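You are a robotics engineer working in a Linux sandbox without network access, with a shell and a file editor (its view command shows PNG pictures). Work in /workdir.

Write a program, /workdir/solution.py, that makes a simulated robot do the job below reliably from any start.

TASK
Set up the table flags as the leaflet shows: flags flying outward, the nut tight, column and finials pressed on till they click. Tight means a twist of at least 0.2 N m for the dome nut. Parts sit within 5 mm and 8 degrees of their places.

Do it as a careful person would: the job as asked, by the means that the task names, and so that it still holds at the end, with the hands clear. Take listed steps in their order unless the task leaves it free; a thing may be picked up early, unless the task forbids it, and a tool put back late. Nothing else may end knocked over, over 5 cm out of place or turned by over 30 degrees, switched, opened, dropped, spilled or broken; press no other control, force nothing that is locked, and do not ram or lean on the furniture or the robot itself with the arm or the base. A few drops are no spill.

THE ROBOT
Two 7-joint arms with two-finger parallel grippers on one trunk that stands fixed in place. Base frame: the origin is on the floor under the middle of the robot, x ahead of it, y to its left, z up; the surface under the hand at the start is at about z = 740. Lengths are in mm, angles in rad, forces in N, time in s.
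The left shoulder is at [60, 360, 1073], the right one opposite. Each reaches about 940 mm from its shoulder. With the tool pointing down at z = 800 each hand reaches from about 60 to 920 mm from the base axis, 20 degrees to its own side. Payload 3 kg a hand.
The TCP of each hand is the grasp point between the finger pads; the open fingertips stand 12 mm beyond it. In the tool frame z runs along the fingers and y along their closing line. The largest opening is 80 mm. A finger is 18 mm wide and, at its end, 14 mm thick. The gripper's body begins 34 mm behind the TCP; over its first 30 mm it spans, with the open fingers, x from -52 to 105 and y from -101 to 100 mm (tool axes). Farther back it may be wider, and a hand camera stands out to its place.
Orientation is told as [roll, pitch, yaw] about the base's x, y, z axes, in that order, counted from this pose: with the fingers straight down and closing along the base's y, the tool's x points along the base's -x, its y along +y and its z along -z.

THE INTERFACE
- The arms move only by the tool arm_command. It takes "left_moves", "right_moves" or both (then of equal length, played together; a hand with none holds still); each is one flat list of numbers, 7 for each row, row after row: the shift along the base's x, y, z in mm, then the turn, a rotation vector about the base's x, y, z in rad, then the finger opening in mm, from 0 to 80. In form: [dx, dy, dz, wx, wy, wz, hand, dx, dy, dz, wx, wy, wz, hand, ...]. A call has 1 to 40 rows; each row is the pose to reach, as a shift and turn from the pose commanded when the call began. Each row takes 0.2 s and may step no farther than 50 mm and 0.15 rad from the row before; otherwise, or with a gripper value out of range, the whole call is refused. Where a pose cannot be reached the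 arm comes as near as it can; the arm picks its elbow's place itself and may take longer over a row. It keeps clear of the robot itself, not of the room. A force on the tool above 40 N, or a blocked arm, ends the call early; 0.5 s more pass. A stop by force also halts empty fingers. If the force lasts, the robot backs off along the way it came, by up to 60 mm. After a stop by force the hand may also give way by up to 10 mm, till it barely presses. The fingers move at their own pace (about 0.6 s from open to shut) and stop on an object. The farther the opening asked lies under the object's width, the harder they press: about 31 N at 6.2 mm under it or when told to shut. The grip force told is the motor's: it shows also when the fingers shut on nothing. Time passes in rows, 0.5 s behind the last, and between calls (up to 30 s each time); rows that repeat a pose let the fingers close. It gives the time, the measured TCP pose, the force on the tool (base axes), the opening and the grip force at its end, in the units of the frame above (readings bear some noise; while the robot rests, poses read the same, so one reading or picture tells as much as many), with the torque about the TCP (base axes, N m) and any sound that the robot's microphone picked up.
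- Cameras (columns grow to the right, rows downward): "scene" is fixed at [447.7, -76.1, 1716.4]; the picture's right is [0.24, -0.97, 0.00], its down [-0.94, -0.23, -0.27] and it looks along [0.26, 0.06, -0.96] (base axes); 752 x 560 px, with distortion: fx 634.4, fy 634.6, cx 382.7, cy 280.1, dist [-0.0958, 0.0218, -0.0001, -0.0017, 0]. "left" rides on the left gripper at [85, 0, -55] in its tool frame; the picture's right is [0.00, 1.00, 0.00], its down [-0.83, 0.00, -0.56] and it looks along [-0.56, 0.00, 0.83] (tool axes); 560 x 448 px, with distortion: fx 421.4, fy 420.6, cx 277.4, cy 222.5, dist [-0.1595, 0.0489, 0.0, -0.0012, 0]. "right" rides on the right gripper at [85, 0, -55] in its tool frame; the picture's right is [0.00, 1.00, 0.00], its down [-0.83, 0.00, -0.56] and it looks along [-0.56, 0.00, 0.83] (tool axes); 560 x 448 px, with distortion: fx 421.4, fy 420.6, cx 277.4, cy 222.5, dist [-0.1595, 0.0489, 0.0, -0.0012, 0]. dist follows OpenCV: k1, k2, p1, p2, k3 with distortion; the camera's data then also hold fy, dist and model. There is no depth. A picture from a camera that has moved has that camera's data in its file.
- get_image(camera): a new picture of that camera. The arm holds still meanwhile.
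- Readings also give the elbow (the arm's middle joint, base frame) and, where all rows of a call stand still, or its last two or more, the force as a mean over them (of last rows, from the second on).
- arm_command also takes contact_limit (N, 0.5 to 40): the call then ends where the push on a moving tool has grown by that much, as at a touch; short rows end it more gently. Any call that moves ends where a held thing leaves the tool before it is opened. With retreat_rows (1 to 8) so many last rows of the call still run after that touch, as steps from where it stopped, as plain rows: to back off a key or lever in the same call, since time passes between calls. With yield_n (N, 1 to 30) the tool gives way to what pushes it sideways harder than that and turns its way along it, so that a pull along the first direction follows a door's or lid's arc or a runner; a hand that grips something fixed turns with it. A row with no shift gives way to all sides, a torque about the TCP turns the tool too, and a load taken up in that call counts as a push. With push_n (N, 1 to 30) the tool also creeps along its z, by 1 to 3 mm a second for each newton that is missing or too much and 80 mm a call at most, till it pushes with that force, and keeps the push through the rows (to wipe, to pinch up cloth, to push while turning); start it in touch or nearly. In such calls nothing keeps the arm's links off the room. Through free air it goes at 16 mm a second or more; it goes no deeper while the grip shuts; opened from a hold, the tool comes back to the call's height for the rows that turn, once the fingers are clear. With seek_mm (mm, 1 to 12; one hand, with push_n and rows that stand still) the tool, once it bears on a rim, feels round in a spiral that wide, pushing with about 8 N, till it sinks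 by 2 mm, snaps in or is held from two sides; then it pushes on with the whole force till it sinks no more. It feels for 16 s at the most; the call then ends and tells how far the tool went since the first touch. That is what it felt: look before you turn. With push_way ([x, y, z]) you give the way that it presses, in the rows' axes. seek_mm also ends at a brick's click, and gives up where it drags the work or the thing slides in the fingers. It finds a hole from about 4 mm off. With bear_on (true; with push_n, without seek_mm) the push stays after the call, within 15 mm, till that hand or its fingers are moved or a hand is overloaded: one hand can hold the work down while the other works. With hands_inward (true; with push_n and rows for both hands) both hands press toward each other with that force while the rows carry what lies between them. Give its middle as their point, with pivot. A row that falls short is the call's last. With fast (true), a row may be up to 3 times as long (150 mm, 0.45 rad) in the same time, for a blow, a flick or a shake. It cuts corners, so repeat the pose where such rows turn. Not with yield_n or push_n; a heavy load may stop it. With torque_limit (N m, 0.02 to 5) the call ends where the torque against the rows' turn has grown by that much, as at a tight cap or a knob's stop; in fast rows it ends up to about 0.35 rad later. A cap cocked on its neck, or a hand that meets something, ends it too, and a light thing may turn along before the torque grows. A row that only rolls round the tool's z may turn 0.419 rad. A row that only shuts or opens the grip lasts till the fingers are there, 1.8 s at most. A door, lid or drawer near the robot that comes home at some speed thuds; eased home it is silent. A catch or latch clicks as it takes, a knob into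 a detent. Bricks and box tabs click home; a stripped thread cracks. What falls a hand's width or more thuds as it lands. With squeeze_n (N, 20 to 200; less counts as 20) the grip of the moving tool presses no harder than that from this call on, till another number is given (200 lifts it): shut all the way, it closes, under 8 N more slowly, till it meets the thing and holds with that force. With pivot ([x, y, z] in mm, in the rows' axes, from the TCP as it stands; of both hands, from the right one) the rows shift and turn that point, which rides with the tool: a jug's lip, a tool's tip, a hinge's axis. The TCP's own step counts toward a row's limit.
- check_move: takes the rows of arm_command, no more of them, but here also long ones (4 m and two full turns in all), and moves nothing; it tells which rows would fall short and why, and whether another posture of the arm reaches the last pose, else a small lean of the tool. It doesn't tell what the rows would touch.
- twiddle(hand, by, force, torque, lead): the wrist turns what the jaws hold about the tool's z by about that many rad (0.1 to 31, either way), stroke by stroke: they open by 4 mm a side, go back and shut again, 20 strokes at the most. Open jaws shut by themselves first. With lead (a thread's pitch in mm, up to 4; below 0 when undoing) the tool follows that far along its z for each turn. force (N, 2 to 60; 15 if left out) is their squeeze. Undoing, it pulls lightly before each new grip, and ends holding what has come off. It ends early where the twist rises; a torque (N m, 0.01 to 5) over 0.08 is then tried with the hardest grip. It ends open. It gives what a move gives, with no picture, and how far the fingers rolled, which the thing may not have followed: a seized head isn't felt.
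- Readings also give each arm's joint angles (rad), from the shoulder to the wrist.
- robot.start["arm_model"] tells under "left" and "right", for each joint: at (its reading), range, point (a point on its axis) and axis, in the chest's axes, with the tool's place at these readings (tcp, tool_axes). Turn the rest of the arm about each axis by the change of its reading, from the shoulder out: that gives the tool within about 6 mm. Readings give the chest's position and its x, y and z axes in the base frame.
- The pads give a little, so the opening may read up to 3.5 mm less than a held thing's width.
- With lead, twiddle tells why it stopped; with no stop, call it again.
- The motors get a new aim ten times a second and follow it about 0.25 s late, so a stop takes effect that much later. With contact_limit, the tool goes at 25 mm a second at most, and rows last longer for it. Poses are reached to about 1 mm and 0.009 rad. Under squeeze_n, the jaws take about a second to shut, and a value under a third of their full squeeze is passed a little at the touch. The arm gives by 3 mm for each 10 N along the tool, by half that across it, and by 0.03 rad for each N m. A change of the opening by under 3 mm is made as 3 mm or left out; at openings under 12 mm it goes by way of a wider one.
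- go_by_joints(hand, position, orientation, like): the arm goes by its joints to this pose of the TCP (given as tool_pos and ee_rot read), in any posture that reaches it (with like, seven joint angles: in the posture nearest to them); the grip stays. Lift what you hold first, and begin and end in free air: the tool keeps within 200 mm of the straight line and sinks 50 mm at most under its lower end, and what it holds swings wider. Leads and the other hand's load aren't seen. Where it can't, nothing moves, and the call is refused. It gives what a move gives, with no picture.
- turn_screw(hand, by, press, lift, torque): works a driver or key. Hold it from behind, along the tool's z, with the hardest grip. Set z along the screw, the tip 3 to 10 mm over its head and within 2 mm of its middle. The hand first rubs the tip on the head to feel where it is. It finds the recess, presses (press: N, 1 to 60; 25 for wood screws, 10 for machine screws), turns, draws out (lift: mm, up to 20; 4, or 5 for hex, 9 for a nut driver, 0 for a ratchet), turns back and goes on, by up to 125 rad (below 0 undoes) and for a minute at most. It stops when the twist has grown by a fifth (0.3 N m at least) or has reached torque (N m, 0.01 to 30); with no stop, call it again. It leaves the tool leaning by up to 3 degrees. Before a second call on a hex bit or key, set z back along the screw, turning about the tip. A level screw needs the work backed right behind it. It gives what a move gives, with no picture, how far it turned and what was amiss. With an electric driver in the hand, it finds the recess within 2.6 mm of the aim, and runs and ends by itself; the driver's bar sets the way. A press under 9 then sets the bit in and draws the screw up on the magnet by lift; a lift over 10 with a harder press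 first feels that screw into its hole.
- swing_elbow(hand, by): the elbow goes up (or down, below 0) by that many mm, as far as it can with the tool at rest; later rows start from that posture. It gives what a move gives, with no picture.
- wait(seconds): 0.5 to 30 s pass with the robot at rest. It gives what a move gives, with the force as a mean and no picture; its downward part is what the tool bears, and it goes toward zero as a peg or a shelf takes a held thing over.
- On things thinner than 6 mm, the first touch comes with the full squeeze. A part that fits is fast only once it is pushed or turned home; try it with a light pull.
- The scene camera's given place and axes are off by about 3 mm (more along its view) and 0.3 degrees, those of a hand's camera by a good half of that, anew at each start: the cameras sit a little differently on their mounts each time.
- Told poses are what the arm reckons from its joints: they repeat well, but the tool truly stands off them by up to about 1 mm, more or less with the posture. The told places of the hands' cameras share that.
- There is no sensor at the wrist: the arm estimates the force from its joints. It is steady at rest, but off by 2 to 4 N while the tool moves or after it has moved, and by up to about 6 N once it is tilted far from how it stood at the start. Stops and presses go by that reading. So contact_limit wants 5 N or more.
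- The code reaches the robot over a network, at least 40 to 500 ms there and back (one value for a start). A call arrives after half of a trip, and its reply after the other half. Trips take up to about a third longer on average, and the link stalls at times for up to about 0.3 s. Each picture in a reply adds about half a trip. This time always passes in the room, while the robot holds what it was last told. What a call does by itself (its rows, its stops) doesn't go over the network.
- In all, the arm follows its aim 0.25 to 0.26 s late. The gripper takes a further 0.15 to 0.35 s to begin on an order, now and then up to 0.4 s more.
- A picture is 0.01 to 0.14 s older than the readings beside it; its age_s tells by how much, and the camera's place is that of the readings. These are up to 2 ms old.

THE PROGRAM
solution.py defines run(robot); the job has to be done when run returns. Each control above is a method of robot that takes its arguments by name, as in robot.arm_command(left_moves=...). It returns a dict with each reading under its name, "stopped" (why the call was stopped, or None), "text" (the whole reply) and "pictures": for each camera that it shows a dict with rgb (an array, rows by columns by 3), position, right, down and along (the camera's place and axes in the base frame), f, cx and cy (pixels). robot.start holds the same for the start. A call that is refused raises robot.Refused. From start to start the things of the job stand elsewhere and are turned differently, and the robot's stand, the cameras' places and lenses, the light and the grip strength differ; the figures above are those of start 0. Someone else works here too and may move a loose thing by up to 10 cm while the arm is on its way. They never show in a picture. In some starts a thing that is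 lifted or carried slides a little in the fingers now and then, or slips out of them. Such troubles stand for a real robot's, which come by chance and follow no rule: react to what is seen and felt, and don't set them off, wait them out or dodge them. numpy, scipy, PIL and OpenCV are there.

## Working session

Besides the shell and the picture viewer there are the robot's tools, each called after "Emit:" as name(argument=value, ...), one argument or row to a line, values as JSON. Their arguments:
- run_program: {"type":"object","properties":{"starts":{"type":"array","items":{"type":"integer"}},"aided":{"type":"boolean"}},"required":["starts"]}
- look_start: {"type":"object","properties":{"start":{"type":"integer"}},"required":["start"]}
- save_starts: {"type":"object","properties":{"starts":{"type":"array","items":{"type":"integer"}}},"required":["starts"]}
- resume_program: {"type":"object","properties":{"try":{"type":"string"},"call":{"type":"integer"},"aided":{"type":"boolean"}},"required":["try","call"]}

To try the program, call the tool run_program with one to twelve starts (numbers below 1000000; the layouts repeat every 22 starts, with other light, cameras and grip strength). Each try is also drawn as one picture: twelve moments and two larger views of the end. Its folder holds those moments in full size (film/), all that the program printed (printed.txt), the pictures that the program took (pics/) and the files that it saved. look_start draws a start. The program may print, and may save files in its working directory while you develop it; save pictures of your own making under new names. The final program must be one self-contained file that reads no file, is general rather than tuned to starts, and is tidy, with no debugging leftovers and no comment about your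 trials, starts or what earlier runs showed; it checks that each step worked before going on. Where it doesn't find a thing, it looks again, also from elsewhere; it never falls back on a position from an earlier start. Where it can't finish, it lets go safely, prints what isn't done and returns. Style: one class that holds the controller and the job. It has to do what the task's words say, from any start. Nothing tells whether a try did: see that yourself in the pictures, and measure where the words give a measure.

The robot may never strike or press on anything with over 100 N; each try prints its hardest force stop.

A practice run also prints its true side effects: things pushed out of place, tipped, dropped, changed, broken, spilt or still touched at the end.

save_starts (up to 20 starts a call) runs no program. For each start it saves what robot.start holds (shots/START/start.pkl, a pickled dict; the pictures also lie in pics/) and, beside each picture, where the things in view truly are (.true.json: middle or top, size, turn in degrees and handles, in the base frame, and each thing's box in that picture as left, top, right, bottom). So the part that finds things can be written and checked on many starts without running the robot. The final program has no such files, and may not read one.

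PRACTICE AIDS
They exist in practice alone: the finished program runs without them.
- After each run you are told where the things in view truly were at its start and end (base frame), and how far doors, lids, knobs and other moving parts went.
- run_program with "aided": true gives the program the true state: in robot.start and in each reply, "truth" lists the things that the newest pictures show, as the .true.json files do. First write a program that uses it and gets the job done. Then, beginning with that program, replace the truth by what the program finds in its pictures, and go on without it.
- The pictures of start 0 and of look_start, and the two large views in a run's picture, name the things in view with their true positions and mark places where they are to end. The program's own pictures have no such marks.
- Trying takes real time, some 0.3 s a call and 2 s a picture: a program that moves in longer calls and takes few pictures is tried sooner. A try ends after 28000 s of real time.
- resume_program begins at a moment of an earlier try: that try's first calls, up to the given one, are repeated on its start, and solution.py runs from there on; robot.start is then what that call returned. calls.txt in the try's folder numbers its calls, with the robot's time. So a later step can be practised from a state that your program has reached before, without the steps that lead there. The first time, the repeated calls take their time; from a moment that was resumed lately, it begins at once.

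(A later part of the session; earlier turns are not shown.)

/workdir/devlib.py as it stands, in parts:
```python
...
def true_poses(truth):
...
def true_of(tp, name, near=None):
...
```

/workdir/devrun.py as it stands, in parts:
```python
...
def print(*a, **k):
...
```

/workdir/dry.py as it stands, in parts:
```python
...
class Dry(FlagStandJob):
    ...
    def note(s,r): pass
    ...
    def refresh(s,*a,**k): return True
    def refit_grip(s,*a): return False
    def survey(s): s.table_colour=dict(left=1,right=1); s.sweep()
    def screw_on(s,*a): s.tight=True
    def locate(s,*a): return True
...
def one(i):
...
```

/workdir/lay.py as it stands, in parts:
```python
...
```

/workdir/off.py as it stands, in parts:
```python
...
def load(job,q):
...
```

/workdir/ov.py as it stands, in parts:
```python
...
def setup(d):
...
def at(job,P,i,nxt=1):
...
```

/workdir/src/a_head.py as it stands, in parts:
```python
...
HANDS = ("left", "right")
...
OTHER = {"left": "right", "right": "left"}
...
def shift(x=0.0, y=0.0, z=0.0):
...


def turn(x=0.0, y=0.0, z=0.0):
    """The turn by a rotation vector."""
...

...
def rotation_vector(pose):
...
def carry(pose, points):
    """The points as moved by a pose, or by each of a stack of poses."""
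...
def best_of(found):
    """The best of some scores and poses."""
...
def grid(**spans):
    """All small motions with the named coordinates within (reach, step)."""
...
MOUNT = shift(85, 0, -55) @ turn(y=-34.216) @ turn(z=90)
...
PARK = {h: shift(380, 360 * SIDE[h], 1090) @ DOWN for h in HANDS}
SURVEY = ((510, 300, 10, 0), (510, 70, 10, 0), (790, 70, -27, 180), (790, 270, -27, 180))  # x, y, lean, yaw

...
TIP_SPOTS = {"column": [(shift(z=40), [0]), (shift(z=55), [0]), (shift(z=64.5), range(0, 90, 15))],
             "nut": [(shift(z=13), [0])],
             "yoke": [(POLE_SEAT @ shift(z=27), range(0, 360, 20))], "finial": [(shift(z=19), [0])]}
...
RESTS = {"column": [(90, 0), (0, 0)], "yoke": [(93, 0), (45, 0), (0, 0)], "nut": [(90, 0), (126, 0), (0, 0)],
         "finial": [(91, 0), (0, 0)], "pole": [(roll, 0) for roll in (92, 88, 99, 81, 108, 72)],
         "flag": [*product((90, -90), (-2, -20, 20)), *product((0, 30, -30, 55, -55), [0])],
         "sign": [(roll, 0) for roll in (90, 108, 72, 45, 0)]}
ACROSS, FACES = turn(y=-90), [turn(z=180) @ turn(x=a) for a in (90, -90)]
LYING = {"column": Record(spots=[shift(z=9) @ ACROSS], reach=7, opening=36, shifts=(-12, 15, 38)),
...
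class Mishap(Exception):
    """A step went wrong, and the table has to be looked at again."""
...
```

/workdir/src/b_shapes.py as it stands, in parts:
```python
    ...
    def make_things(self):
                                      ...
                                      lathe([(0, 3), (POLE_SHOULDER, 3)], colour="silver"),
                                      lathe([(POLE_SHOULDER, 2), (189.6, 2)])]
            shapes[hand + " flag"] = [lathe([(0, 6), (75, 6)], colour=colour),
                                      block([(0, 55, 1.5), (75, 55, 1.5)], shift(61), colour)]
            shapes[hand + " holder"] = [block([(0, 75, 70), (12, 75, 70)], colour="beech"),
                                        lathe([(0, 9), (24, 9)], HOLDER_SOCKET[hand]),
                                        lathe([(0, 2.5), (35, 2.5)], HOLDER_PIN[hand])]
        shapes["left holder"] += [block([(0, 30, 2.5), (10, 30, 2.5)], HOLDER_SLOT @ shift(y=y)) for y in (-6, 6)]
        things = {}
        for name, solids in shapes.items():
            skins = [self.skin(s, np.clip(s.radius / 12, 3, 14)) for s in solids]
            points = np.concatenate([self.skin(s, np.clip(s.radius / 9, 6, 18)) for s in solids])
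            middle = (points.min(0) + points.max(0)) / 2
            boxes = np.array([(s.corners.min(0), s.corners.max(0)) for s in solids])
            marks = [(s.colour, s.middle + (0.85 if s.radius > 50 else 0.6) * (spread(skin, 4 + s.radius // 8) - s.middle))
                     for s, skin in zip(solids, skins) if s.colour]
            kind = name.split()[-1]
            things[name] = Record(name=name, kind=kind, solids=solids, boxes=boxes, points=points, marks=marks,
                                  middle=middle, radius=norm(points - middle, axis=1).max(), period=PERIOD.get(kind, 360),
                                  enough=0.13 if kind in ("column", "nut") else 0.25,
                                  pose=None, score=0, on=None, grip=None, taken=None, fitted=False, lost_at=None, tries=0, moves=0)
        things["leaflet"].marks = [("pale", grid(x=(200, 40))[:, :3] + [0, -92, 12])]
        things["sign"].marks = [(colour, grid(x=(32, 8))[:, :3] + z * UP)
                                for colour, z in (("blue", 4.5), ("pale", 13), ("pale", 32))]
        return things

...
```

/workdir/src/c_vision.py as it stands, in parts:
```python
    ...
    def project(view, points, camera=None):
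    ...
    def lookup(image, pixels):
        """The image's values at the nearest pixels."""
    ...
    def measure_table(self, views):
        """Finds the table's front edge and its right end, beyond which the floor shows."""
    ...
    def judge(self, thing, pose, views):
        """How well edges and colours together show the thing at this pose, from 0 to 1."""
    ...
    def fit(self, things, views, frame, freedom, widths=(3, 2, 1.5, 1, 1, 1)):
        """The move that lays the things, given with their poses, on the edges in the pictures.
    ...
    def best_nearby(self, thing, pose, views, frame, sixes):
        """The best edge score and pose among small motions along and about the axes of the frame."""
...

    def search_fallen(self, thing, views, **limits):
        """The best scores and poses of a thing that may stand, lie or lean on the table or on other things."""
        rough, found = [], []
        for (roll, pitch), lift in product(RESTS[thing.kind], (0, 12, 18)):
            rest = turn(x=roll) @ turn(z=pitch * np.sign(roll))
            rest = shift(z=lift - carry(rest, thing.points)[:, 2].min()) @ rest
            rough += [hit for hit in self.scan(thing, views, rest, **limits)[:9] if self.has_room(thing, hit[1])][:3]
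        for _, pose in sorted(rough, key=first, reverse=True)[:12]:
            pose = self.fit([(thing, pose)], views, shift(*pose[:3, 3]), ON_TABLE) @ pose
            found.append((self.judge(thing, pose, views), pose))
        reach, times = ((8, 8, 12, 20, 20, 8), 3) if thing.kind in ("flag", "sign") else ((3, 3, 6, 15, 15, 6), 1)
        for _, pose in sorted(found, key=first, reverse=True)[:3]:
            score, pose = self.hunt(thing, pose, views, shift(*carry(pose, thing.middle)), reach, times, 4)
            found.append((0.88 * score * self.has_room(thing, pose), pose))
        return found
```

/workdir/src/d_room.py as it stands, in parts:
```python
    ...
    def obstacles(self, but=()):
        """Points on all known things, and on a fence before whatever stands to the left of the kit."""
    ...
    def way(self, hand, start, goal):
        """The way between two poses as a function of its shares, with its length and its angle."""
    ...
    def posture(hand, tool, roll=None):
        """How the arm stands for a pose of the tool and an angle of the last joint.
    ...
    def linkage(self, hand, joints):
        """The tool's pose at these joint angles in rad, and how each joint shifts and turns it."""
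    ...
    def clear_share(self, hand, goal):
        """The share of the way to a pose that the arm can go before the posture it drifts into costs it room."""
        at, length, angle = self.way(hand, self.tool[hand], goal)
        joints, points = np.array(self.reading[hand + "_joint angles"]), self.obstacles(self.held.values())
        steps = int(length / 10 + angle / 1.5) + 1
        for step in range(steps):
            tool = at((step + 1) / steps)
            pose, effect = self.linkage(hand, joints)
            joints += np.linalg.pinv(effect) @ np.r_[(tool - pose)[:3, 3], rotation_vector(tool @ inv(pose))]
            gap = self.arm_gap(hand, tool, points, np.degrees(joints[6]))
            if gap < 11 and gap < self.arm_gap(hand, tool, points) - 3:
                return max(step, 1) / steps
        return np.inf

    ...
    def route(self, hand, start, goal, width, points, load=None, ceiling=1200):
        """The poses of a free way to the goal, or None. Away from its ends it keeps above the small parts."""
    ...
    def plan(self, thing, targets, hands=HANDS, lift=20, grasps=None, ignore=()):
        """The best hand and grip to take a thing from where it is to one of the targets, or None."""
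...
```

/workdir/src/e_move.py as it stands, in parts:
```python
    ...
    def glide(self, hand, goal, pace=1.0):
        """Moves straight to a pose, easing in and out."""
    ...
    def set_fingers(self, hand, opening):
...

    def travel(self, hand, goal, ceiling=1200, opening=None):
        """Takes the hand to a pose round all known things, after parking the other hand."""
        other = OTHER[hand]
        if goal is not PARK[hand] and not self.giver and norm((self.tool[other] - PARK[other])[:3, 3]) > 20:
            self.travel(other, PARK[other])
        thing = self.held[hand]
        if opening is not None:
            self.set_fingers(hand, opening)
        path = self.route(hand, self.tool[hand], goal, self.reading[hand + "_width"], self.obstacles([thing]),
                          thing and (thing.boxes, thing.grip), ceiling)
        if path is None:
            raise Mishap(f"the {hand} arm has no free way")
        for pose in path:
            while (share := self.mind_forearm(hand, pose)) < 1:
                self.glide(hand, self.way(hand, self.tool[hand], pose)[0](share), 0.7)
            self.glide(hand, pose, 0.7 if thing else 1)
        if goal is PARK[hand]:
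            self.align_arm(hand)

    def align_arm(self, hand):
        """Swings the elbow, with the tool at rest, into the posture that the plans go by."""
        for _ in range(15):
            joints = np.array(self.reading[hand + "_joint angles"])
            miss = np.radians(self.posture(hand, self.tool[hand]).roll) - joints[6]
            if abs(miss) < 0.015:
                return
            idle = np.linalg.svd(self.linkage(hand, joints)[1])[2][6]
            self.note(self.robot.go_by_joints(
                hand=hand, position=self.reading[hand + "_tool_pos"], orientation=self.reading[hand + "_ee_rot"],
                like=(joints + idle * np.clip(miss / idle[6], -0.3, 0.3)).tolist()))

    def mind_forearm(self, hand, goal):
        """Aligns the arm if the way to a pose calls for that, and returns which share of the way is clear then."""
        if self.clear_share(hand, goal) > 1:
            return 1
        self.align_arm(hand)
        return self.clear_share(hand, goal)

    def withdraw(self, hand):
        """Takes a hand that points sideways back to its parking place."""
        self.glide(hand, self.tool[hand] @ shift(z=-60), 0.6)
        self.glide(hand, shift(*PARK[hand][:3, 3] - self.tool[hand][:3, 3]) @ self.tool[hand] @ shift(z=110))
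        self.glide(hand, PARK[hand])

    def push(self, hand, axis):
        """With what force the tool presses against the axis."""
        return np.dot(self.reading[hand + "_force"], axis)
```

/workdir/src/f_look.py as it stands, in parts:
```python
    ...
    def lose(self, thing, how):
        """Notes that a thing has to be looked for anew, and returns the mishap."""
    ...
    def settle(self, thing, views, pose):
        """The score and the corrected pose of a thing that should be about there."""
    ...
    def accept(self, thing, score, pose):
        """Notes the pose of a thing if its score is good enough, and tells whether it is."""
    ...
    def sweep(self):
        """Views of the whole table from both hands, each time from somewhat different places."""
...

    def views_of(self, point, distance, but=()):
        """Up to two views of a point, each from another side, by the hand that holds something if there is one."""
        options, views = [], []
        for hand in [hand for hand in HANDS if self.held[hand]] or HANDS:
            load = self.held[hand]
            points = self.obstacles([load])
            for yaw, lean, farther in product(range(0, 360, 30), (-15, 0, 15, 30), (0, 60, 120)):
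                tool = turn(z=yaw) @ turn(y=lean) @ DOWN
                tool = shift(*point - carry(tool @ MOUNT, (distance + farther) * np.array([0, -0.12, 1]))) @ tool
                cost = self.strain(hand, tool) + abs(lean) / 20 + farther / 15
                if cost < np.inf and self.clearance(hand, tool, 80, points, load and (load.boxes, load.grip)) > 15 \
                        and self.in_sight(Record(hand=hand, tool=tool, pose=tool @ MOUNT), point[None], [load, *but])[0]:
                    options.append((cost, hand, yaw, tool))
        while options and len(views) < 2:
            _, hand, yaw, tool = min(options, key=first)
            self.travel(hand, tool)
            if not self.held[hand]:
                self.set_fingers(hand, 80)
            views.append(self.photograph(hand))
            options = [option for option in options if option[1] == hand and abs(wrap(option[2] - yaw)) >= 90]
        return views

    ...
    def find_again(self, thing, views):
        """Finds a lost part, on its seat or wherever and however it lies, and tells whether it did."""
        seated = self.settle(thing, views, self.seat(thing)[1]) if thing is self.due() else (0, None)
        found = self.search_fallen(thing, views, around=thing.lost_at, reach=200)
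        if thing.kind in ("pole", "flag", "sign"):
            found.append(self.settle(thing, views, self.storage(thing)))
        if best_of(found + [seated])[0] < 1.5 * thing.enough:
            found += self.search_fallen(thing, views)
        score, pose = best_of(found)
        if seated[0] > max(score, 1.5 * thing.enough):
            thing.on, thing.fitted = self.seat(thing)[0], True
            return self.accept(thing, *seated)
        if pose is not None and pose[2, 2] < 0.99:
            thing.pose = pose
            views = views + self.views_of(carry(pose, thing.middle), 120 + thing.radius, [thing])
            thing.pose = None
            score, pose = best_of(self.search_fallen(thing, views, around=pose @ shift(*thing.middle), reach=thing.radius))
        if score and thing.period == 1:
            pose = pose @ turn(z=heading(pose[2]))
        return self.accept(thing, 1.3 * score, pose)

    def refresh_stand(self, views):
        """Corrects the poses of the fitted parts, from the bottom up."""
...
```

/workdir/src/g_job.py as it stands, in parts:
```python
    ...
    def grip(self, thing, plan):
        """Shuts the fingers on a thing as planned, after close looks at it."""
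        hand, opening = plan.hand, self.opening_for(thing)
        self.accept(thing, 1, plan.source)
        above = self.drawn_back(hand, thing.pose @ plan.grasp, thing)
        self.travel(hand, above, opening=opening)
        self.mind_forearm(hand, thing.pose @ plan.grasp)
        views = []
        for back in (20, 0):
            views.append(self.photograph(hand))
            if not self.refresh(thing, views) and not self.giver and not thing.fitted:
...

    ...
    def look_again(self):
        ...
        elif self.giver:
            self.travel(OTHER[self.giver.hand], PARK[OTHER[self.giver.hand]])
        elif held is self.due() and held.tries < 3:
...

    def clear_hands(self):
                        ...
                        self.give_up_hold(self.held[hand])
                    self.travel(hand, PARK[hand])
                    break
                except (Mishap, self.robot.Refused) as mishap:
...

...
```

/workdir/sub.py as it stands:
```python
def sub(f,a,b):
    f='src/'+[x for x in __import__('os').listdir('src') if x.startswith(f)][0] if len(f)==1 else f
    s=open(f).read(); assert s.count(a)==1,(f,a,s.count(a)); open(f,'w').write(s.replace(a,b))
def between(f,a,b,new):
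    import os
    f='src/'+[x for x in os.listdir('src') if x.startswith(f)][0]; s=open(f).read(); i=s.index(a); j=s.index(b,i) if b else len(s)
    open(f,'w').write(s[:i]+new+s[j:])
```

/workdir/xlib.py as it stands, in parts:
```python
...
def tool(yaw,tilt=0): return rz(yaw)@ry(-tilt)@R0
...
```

```bash
cd /workdir && export OMP_NUM_THREADS=1 OPENBLAS_NUM_THREADS=1 && cat > k4.py <<'E'
from dry import *
f=Dry.align_arm
def g(s,h):
    q=np.array(s.reading[h+'_joint angles']); f(s,h); print(s.out[-1:],h,s.tool[h][:3,3].round(),q.round(1),np.round(s.reading[h+'_joint angles'],1),s.lim)
Dry.align_arm=g
print(one(int(sys.argv[1])))
E
python3 k4.py 21 | cut -c1-170 | head -14
```

```text
[] right [ 380. -360. 1090.] [ 0.2 -0.8 -0.1  2.7 -0.1  1.2  0.1] [ 0.  -0.8 -0.   2.7 -0.   1.2  0. ] set()
[] left [ 380.  360. 1090.] [-0.5 -0.8  0.4  2.7  0.3  1.3 -0.3] [-0.  -0.8  0.   2.7  0.   1.2 -0. ] set()
['yok:L15/11'] right [ 380. -360. 1090.] [-0.5 -0.8  0.5  2.7  0.4  1.3 -0.3] [-0.  -0.8  0.   2.7  0.   1.2 -0. ] set()
['nut:L17/32'] left [826.  28. 811.] [ 0.1  1.1  0.4  1.2 -0.9  0.4 -2.5] [ 0.5  1.1 -0.1  1.3  0.1  0.2 -3. ] set()
['yok:R16/0'] left [ 380.  360. 1090.] [ 2.5  0.9 -2.6  2.7  0.4  1.3 -0.4] [ 3.1  0.8 -3.1  2.7  0.   1.2 -0. ] {1, 3}
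['nut:L4/0'] right [ 380. -360. 1090.] [ 0.  -0.8 -0.   2.7 -0.   1.2  0. ] [ 0.  -0.8 -0.   2.7 -0.   1.2  0. ] {1, 3}
['nut:L4/0'] left [ 380.  360. 1090.] [ 2.8  0.8 -2.8  2.7  0.2  1.2 -0.2] [ 3.1  0.8 -3.1  2.7  0.   1.2 -0. ] {1, 3}
['lpol:L1/0'] right [ 380. -360. 1090.] [-0.3 -0.8  0.3  2.7  0.2  1.2 -0.2] [-0.  -0.8  0.   2.7  0.   1.2 -0. ] {1, 3}
['rpol:R1/0'] left [ 380.  360. 1090.] [ 3.1  0.8 -3.1  2.7  0.1  1.2 -0. ] [ 3.1  0.8 -3.1  2.7  0.   1.2 -0. ] {1, 3}
['lfla:L5/0'] right [ 380. -360. 1090.] [-0.1 -0.8  0.1  2.7  0.1  1.2 -0.1] [-0.  -0.8  0.   2.7  0.   1.2 -0. ] {1, 3}
['rfla:R5/0'] left [ 380.  360. 1090.] [ 3.2  0.8 -3.2  2.7 -0.   1.2  0. ] [ 3.1  0.8 -3.1  2.7  0.   1.2  0. ] {1, 3}
['lfin:L4/0'] right [ 380. -360. 1090.] [-0.1 -0.8  0.1  2.7  0.1  1.2 -0.1] [-0.  -0.8  0.   2.7  0.   1.2 -0. ] {1, 3}
['rfin:R4/0'] left [ 380.  360. 1090.] [ 2.9  0.8 -3.   2.7  0.1  1.2 -0.1] [ 3.1  0.8 -3.1  2.7  0.   1.2 -0. ] {1, 3}
['sig:L2/0'] right [ 380. -360. 1090.] [-0.2 -0.8  0.2  2.7  0.2  1.2 -0.1] [-0.  -0.8  0.   2.7  0.   1.2 -0. ] {1, 3}
```

```bash
cd /workdir && export OMP_NUM_THREADS=1 OPENBLAS_NUM_THREADS=1 MALLOC_TRIM_THRESHOLD_=1000000000 MALLOC_MMAP_THRESHOLD_=1000000000 && python3 - <<'E'
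from sub import *
sub('a','''SURVEY = (''','''UNWIND = {h: shift(232) @ PARK[h] for h in HANDS}  # where the upper arm stands upright
SURVEY = (''')
between('e','''    def travel(''','''    def mind_forearm(''','''    def travel(self, hand, goal, ceiling=1200, opening=None):
        """Takes the hand to a pose round all known things, after parking the other hand."""
        other = OTHER[hand]
        if goal is not PARK[hand] and not self.giver and norm((self.tool[other] - PARK[other])[:3, 3]) > 20:
            self.park(other)
        thing = self.held[hand]
        if opening is not None:
            self.set_fingers(hand, opening)
        path = self.route(hand, self.tool[hand], goal, self.reading[hand + "_width"], self.obstacles([thing]),
                          thing and (thing.boxes, thing.grip), ceiling)
        if path is None:
            raise Mishap(f"the {hand} arm has no free way")
        for pose in path:
            while (share := self.mind_forearm(hand, pose)) < 1:
                self.glide(hand, self.way(hand, self.tool[hand], pose)[0](share), 0.7)
            self.glide(hand, pose, 0.7 if thing else 1)

    def park(self, hand):
        """Takes a hand out of the way, and its arm back to its first posture."""
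        self.travel(hand, PARK[hand])
        if self.joints(hand)[1] > 0:
            self.glide(hand, UNWIND[hand])
            self.align_arm(hand)
            self.take_posture(hand, self.joints(hand) * [0, 0, 0, 1, 0, 1, 0])
            self.glide(hand, PARK[hand])
        self.align_arm(hand)

    def joints(self, hand):
        return np.array(self.reading[hand + "_joint angles"])

    def take_posture(self, hand, joints):
        self.note(self.robot.go_by_joints(hand=hand, position=self.reading[hand + "_tool_pos"],
                                          orientation=self.reading[hand + "_ee_rot"], like=joints.tolist()))

    def align_arm(self, hand):
        """Swings the elbow, with the tool at rest, into the posture that the plans go by."""
        for _ in range(15):
            miss = np.radians(self.posture(hand, self.tool[hand]).roll) - self.joints(hand)[6]
            if abs(miss) < 0.015:
                return
            swing = np.linalg.svd(self.linkage(hand, self.joints(hand))[1])[2][6]
            self.take_posture(hand, self.joints(hand) + swing * np.clip(miss / swing[6], -0.3, 0.3))

''')
sub('e','''            self.align_arm(hand)
            self.take_posture(hand, self.joints(hand) * [''','''            self.take_posture(hand, self.joints(hand) * [''')
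sub('e','''self.joints(hand) * [0, 0, 0, 1, 0, 1, 0])''','''UNWOUND)''')
sub('a','''  # where the upper arm stands upright
''','''  # where the upper arm stands upright
UNWOUND = np.array([0, 0, 0, 2.02, 0, 1.12, 0])  # the joint angles there, in rad
''')
sub('e','''        self.glide(hand, PARK[hand])

    def push(''','''        self.glide(hand, PARK[hand])
        self.park(hand)

    def push(''')
sub('d','np.array(self.reading[hand + "_joint angles"]), self.obst','self.joints(hand), self.obst')
sub('g','''            self.travel(OTHER[self.giver.hand], PARK[OTHER[self.giver.hand]])''','''            self.park(OTHER[self.giver.hand])''')
sub('g','''                    self.travel(hand, PARK[hand])
''','''                    self.park(hand)
''')
sub('g','''        self.accept(thing, 1, plan.source)
''','''        if abs(self.joints(hand)[2]) > 1.4:
            self.park(hand)
        self.accept(thing, 1, plan.source)
''')
sub('f','''    def views_of(''','''    def level_camera(self, hand, views):
        """Finds the camera's tilt about the pads from how its views disagree about the base and the holders."""
        def landing(view, mount, point):
            """Where a point seen in the view comes to lie, at its height, with another mount."""
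            eye = view.tool @ mount
            ray = carry(eye @ inv(view.pose), point) - eye[:3, 3]
            return (eye[:3, 3] + ray * (point[2] - eye[2, 3]) / ray[2])[:2]

        views, axes = [view for view in views if view.hand == hand], MOUNT[:3, :2]
        mounts = [self.mount[hand]] + [turn(*axis) @ self.mount[hand] for axis in axes.T]
        rows = [np.c_[np.zeros(2), np.eye(2)]]
        for thing in (self.things[name] for name in ("base", "left holder", "right holder")):
            found = [(view, *self.settle(thing, [view], thing.pose)) for view in views
                     if self.lookup(view.open, self.project(view, carry(thing.pose, thing.points))).mean() > 0.6]
            places = np.array([[landing(view, mount, carry(pose, [0, 0, 14])) for mount in mounts]
                               for view, score, pose in found if score > 0.4])
            if len(places):
                rows += [place.T for place in places - places.mean(0)]
        rows = np.concatenate(rows)
        tilt = np.linalg.lstsq(rows[:, 1:] - rows[:, :1], -rows[:, 0], rcond=None)[0]
        self.mount[hand] = turn(*axes @ tilt) @ self.mount[hand]
        for view in views:
            view.pose = view.tool @ self.mount[hand]

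    def views_of(''')
E
python3 k4.py 21 | cut -c1-170 | tail -1
cat > p3.py <<'E'
from ov import *
from multiprocessing import Pool
def one(d):
    job,P,V=setup(d); tp=true_poses(sum([p['truth'] or [] for p in P[:8]],[])); job.measure_table(V); out=d[5:]
    T=[job.things[n] for n in ('base','left flag','right flag','left holder','right holder','left pole','right pole')]
    for t in T[:5]: job.locate(t,V)
    for r in range(3):
        for t in T: job.refresh(t,V) if t.pose is not None else job.locate(t,V)
        out+=' | '+' '.join(f'{t.score*100:.0f}' for t in T) if r<2 else ''
        for h in HANDS:
            m=job.mount[h]; job.level_camera(h,V)
            if r<2: out+=' '+str(rotation_vector(inv(m)@job.mount[h])[:2])
    return out
if __name__=='__main__':
    cv2.setNumThreads(1)
    for r in Pool(2).imap(one,sorted(d for p in sys.argv[1:] for d in glob.glob('runs/'+p+'*'))): print(r)
E
python3 p3.py 028 027_start120
```

```text
21 21s gap11 al29/1.8  yok:L15/11>600,0 nut:L17/32>555,180 bas:L1/0>690,25,-90 yok:R16/0 OK
027_start120 | 60 65 47 55 44 45 20 [0.   0.16] [-0.31  0.33] | 67 69 58 60 56 48 37 [-0.    0.01] [-0.03  0.02]
028_start110 | 60 66 54 50 52 48 37 [-0.25  0.12] [0.13 0.15] | 65 73 60 58 59 50 44 [-0.01 -0.  ] [0.   0.01]
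028_start114 | 66 68 61 54 55 43 43 [0.15 0.09] [-0.22  0.09] | 69 73 66 57 63 48 45 [-0.  0.] [-0.01 -0.  ]
028_start115 | 66 70 61 52 57 40 38 [-0.13  0.14] [-0.08 -0.09] | 69 72 61 56 60 42 38 [-0.01  0.01] [-0. -0.]
028_start116 | 64 69 57 54 51 44 32 [-0.14 -0.04] [-0.23 -0.03] | 68 70 65 59 58 44 37 [-0.01 -0.  ] [-0.01 -0.  ]
028_start117 | 63 68 57 54 54 38 40 [-0.03  0.18] [-0.2   0.04] | 69 72 64 59 59 46 41 [0.   0.01] [-0.01  0.  ]
028_start118 | 67 71 65 56 54 43 37 [-0.14 -0.03] [0.03 0.08] | 68 71 67 59 57 44 38 [-0.01  0.01] [-0.  0.]
028_start122 | 61 70 57 52 55 44 40 [-0.19 -0.03] [-0.14 -0.02] | 63 71 57 57 60 45 40 [-0.01 -0.  ] [-0.01 -0.  ]
028_start123 | 62 66 59 56 59 38 41 [ 0.04 -0.02] [-0.01  0.16] | 64 67 60 56 61 39 43 [ 0. -0.] [-0.  0.]
028_start124 | 69 68 66 57 62 44 41 [-0.16  0.02] [0.01 0.03] | 72 69 65 59 63 44 42 [-0.01  0.  ] [0. 0.]
028_start125 | 58 71 50 48 42 31 22 [-0.06  0.08] [-0.15  0.33] | 64 71 65 51 53 34 33 [-0. -0.] [-0.01  0.02]
028_start126 | 60 64 60 47 53 37 35 [-0.22  0.18] [-0.04 -0.14] | 66 68 63 55 59 39 40 [-0.01  0.01] [ 0. -0.]
028_start127 | 63 69 54 55 50 40 37 [ 0.11 -0.02] [-0.21  0.18] | 70 74 62 59 63 47 44 [ 0.01 -0.  ] [-0.02  0.01]
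```

```bash
cd /workdir && export OMP_NUM_THREADS=1 OPENBLAS_NUM_THREADS=1 MALLOC_TRIM_THRESHOLD_=1000000000 MALLOC_MMAP_THRESHOLD_=1000000000 && python3 - <<'E'
from sub import *
sub('b','''enough=0.13 if kind in ("column", "nut") else 0.25,''','''enough={"column": 0.13, "nut": 0.13, "pole": 0.2}.get(kind, 0.25),''')
between('f','''    def survey(''',None,'''    def locate_all(self, kinds, views):
        """Locates the loose things of these kinds; parts that have gone are noted as lost."""
        for kind, thing in product(kinds, self.things.values()):
            if thing.kind != kind or thing.fitted or (kind in RESTS and thing.lost_at is not None):
                continue
            was_known = kind in RESTS and thing.pose is not None
            if was_known and self.refresh(thing, views) and thing.score > 1.6 * thing.enough:
                continue
            if was_known:
                self.lose(thing, "is not where it was")
            elif not self.locate(thing, views) and (thing.pose is None or kind == "base"):
                raise Mishap(f"the {thing.name} is not to be seen")

    def survey(self):
        """Looks over the table and finds everything."""
        views = self.sweep()
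        if self.site is None:
            self.measure_table(views)
            self.locate_all(("leaflet", "base", "flag", "holder"), views)
            for hand in HANDS:
                self.level_camera(hand, views)
        self.locate_all(("leaflet", "base"), views)
        self.refresh_stand(views)
        self.locate_all(("holder", "flag", "pole", "sign", "yoke", "finial", "nut", "column"), views)
        for thing in self.things.values():
            if thing.pose is None and not self.find_again(thing, views):
                raise Mishap(f"the {thing.name} is not to be seen")
            thing.lost_at = None
''')
E
cat > p4.py <<'E'
from ov import *
d='runs/028_start117'; job,P,V=setup(d); job.sweep=lambda:V; job.survey(); t=job.things['nut']
for ids in ((21,22),(32,33),(77,78)):
    W=[at(job,P,i,2) for i in ids]; T=[x for x in P[ids[0]]['truth'] if x['name']=='dome nut'][0]; c=np.array(T['centre']); print(T['centre'],T['tilt'],'was',np.degrees(np.arccos(t.pose[2,2])).round(),job.judge(t,t.pose,W)); t.pose=None
    for ribs in (0,1):
        s=t.solids[0]; s.sharp[:24:2]=ribs; F=[]
        for roll in range(0,181,15):
            for yaw in np.arange(0,360,15/max(np.sin(np.radians(roll)),.04)):
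                F.append(job.best_nearby(t,shift(*c)@turn(z=yaw)@turn(x=roll)@shift(*-t.middle),W,shift(*c),grid(x=(6,1),y=(6,1),z=(6,2))))
        G=[]
        for _,p in sorted(F,key=first,reverse=True)[:25]:
            p=job.fit([(t,p)],W,p@shift(*t.middle),(5,5,5,20,20,20))@p; G.append((job.judge(t,p,W),p))
        print(ribs,[(round(s,2).item(),np.degrees(np.arccos(p[2,2])).round().item(),round(norm(carry(p,t.middle)-c),1).item()) for s,p in sorted(G,key=first,reverse=True)[:16:3]])
E
python3 p4.py
```

```text
Traceback (most recent call last):
  File "/workdir/p4.py", line 4, in <module>
    W=[at(job,P,i,2) for i in ids]; T=[x for x in P[ids[0]]['truth'] if x['name']=='dome nut'][0]; c=np.array(T['centre']); print(T['centre'],T['tilt'],'was',np.degrees(np.arccos(t.pose[2,2])).round(),job.judge(t,t.pose,W)); t.pose=None
                                                                                                                                                                                   ~~~~~~^^^^^
TypeError: 'NoneType' object is not subscriptable
```

```bash
cd /workdir && export OMP_NUM_THREADS=1 OPENBLAS_NUM_THREADS=1 MALLOC_TRIM_THRESHOLD_=1000000000 MALLOC_MMAP_THRESHOLD_=1000000000 && sed -i 's/at(job,P,i,2)/at(job,P,i,1)/' p4.py && time python3 p4.py
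```

```text
[723.0, 7.0, 774.0] 41 was 139.0 0.34130622014748313
0 [(0.44, 39.0, 2.6), (0.38, 120.0, 7.3), (0.35, 139.0, 6.7), (0.34, 29.0, 4.4), (0.34, 166.0, 7.0), (0.32, 107.0, 4.4)]
1 [(0.47, 39.0, 2.6), (0.36, 53.0, 1.8), (0.31, 29.0, 4.3), (0.29, 15.0, 2.9), (0.29, 31.0, 4.2), (0.29, 135.0, 7.4)]
[723.0, 7.0, 774.0] 41 was 126.0 0.2667492594292638
0 [(0.47, 39.0, 2.3), (0.41, 144.0, 9.0), (0.38, 120.0, 6.6), (0.36, 118.0, 3.5), (0.35, 146.0, 5.1), (0.34, 121.0, 3.7)]
1 [(0.5, 39.0, 2.3), (0.41, 51.0, 1.9), (0.35, 32.0, 5.2), (0.33, 12.0, 3.2), (0.32, 165.0, 6.7), (0.3, 16.0, 2.9)]
[694.0, 8.0, 771.0] 90 was 126.0 0.32550947638910677
0 [(0.46, 167.0, 4.4), (0.42, 121.0, 3.8), (0.41, 137.0, 3.2), (0.39, 12.0, 4.1), (0.38, 134.0, 2.8), (0.37, 45.0, 3.7)]
1 [(0.43, 89.0, 0.7), (0.37, 123.0, 2.2), (0.35, 178.0, 4.7), (0.34, 14.0, 3.9), (0.33, 105.0, 3.1), (0.33, 135.0, 3.9)]
real	1m14.956s
user	1m14.567s
sys	0m0.352s
```

```bash
cd /workdir && export OMP_NUM_THREADS=1 OPENBLAS_NUM_THREADS=1 MALLOC_TRIM_THRESHOLD_=1000000000 MALLOC_MMAP_THRESHOLD_=1000000000 && python3 - <<'E'
from sub import *
sub('b','''        things = {}
''','''        shapes["nut"][0].sharp[:24:2] = True  # its knurl
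        things = {}
''')
sub('a','''ACROSS, FACES =''','''LEANS = [(roll, 0) for roll in (22, 45, 67, 108, 153, 180)]
ACROSS, FACES =''')
sub('c','''def search_fallen(self, thing, views, **limits):''','''def search_fallen(self, thing, views, leans=(), **limits):''')
sub('c','''product(RESTS[thing.kind], (0, 12, 18))''','''product([*RESTS[thing.kind], *leans], (0, 12, 18))''')
sub('f','''            score, pose = best_of(self.search_fallen(thing, views, around=pose @ shift(*thing.middle), reach=thing.radius))
''','''            score, pose = best_of(self.search_fallen(thing, views, LEANS if thing.kind in TIP_SPOTS else (),
                                                     around=pose @ shift(*thing.middle), reach=thing.radius))
''')
E
cat > p4.py <<'E'
from ov import *
d='runs/028_start117'; job,P,V=setup(d); job.sweep=lambda:V; job.survey(); t=job.things['nut']
for i in (21,32,43,77):
    W=[load(job,q) for q in P[i-8:i+2]]; at(job,P,i+1); T=[x for x in P[i]['truth'] if x['name']=='dome nut'][0]; c=np.array(T['centre']); a=P[i]['poses']['nut']@shift(*t.middle); t.pose=None
    for w in (W,W[-2:]):
        t0=time.time(); G=job.search_fallen(t,w,LEANS,around=a,reach=t.radius)
        print(T['tilt'],round(time.time()-t0),[(round(s,2).item(),np.degrees(np.arccos(p[2,2])).round().item(),round(norm(carry(p,t.middle)-c),1).item()) for s,p in sorted(G,key=first,reverse=True)[:5]])
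E
python3 p4.py & cat > p5.py <<'E'
from ov import *
# nut fits in nominal pictures, with and without ribs
for d in sorted(glob.glob('runs/028*'))[::2]:
    job,P,V=setup(d); job.sweep=lambda:V; job.survey(); t=job.things['nut']; out=d[9:]+f' {t.score:.2f}'
    I=[i for i,q in enumerate(P) if q['tag'].startswith('pick nut')][:2]
    if not I: continue
    W=[load(job,P[i]) for i in I]; p0=P[I[0]]['poses']['nut']; U=true_of(true_poses(P[I[0]]['truth']),'nut')
    for ribs in (0,1):
        t.solids[0].sharp[:24:2]=ribs
        for w in (W[:1],W): s,p=job.settle(t,w,p0); out+=f' | {s:.2f} {(p-U)[:2,3].round(1)}'
    print(out)
E
python3 p5.py; wait
```

```text
start110 0.39 | 0.41 [0.4 0.9] | 0.39 [0.2 1. ] | 0.36 [0.3 1. ] | 0.35 [0.2 1. ]
start115 0.38 | 0.34 [-0.4  0.8] | 0.36 [-0.5  0.9] | 0.30 [-0.5  0.8] | 0.32 [-0.5  0.9]
start117 0.36 | 0.41 [0.3 0.9] | 0.41 [0.1 1. ] | 0.39 [0.3 0.9] | 0.38 [0.1 1. ]
start122 0.34 | 0.26 [0.1 1.6] | 0.30 [-0.1  1.7] | 0.23 [0.1 1.6] | 0.27 [-0.   1.7]
start124 0.34 | 0.24 [-0.3 -1.4] | 0.23 [-0.5 -1.4] | 0.19 [-0.4 -1.5] | 0.21 [-0.5 -1.4]
start126 0.33 | 0.26 [ 1.6 -0.8] | 0.28 [ 1.6 -0.8] | 0.24 [ 1.6 -0.8] | 0.26 [ 1.6 -0.8]
41 34 [(0.38, 40.0, 2.5), (0.37, 153.0, 5.6), (0.35, 153.0, 5.3), (0.35, 45.0, 2.3), (0.35, 153.0, 7.1)]
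41 11 [(0.41, 40.0, 2.5), (0.35, 143.0, 8.1), (0.3, 45.0, 2.0), (0.3, 153.0, 6.7), (0.3, 153.0, 7.4)]
41 21 [(0.41, 41.0, 2.2), (0.41, 45.0, 2.2), (0.36, 143.0, 7.9), (0.35, 153.0, 5.5), (0.34, 153.0, 7.1)]
41 11 [(0.44, 40.0, 2.2), (0.44, 40.0, 2.2), (0.43, 40.0, 2.2), (0.4, 45.0, 2.2), (0.4, 45.0, 2.1)]
41 32 [(0.42, 45.0, 2.6), (0.42, 45.0, 2.5), (0.42, 45.0, 2.4), (0.41, 41.0, 2.4), (0.41, 41.0, 2.5)]
41 11 [(0.44, 40.0, 2.5), (0.44, 40.0, 2.5), (0.44, 40.0, 2.5), (0.41, 45.0, 2.5), (0.41, 45.0, 2.4)]
90 23 [(0.39, 153.0, 3.6), (0.38, 180.0, 5.1), (0.38, 180.0, 5.2), (0.36, 126.0, 2.1), (0.36, 126.0, 2.1)]
90 13 [(0.44, 90.0, 0.6), (0.43, 90.0, 0.7), (0.39, 89.0, 1.1), (0.39, 89.0, 1.1), (0.37, 153.0, 3.7)]
```

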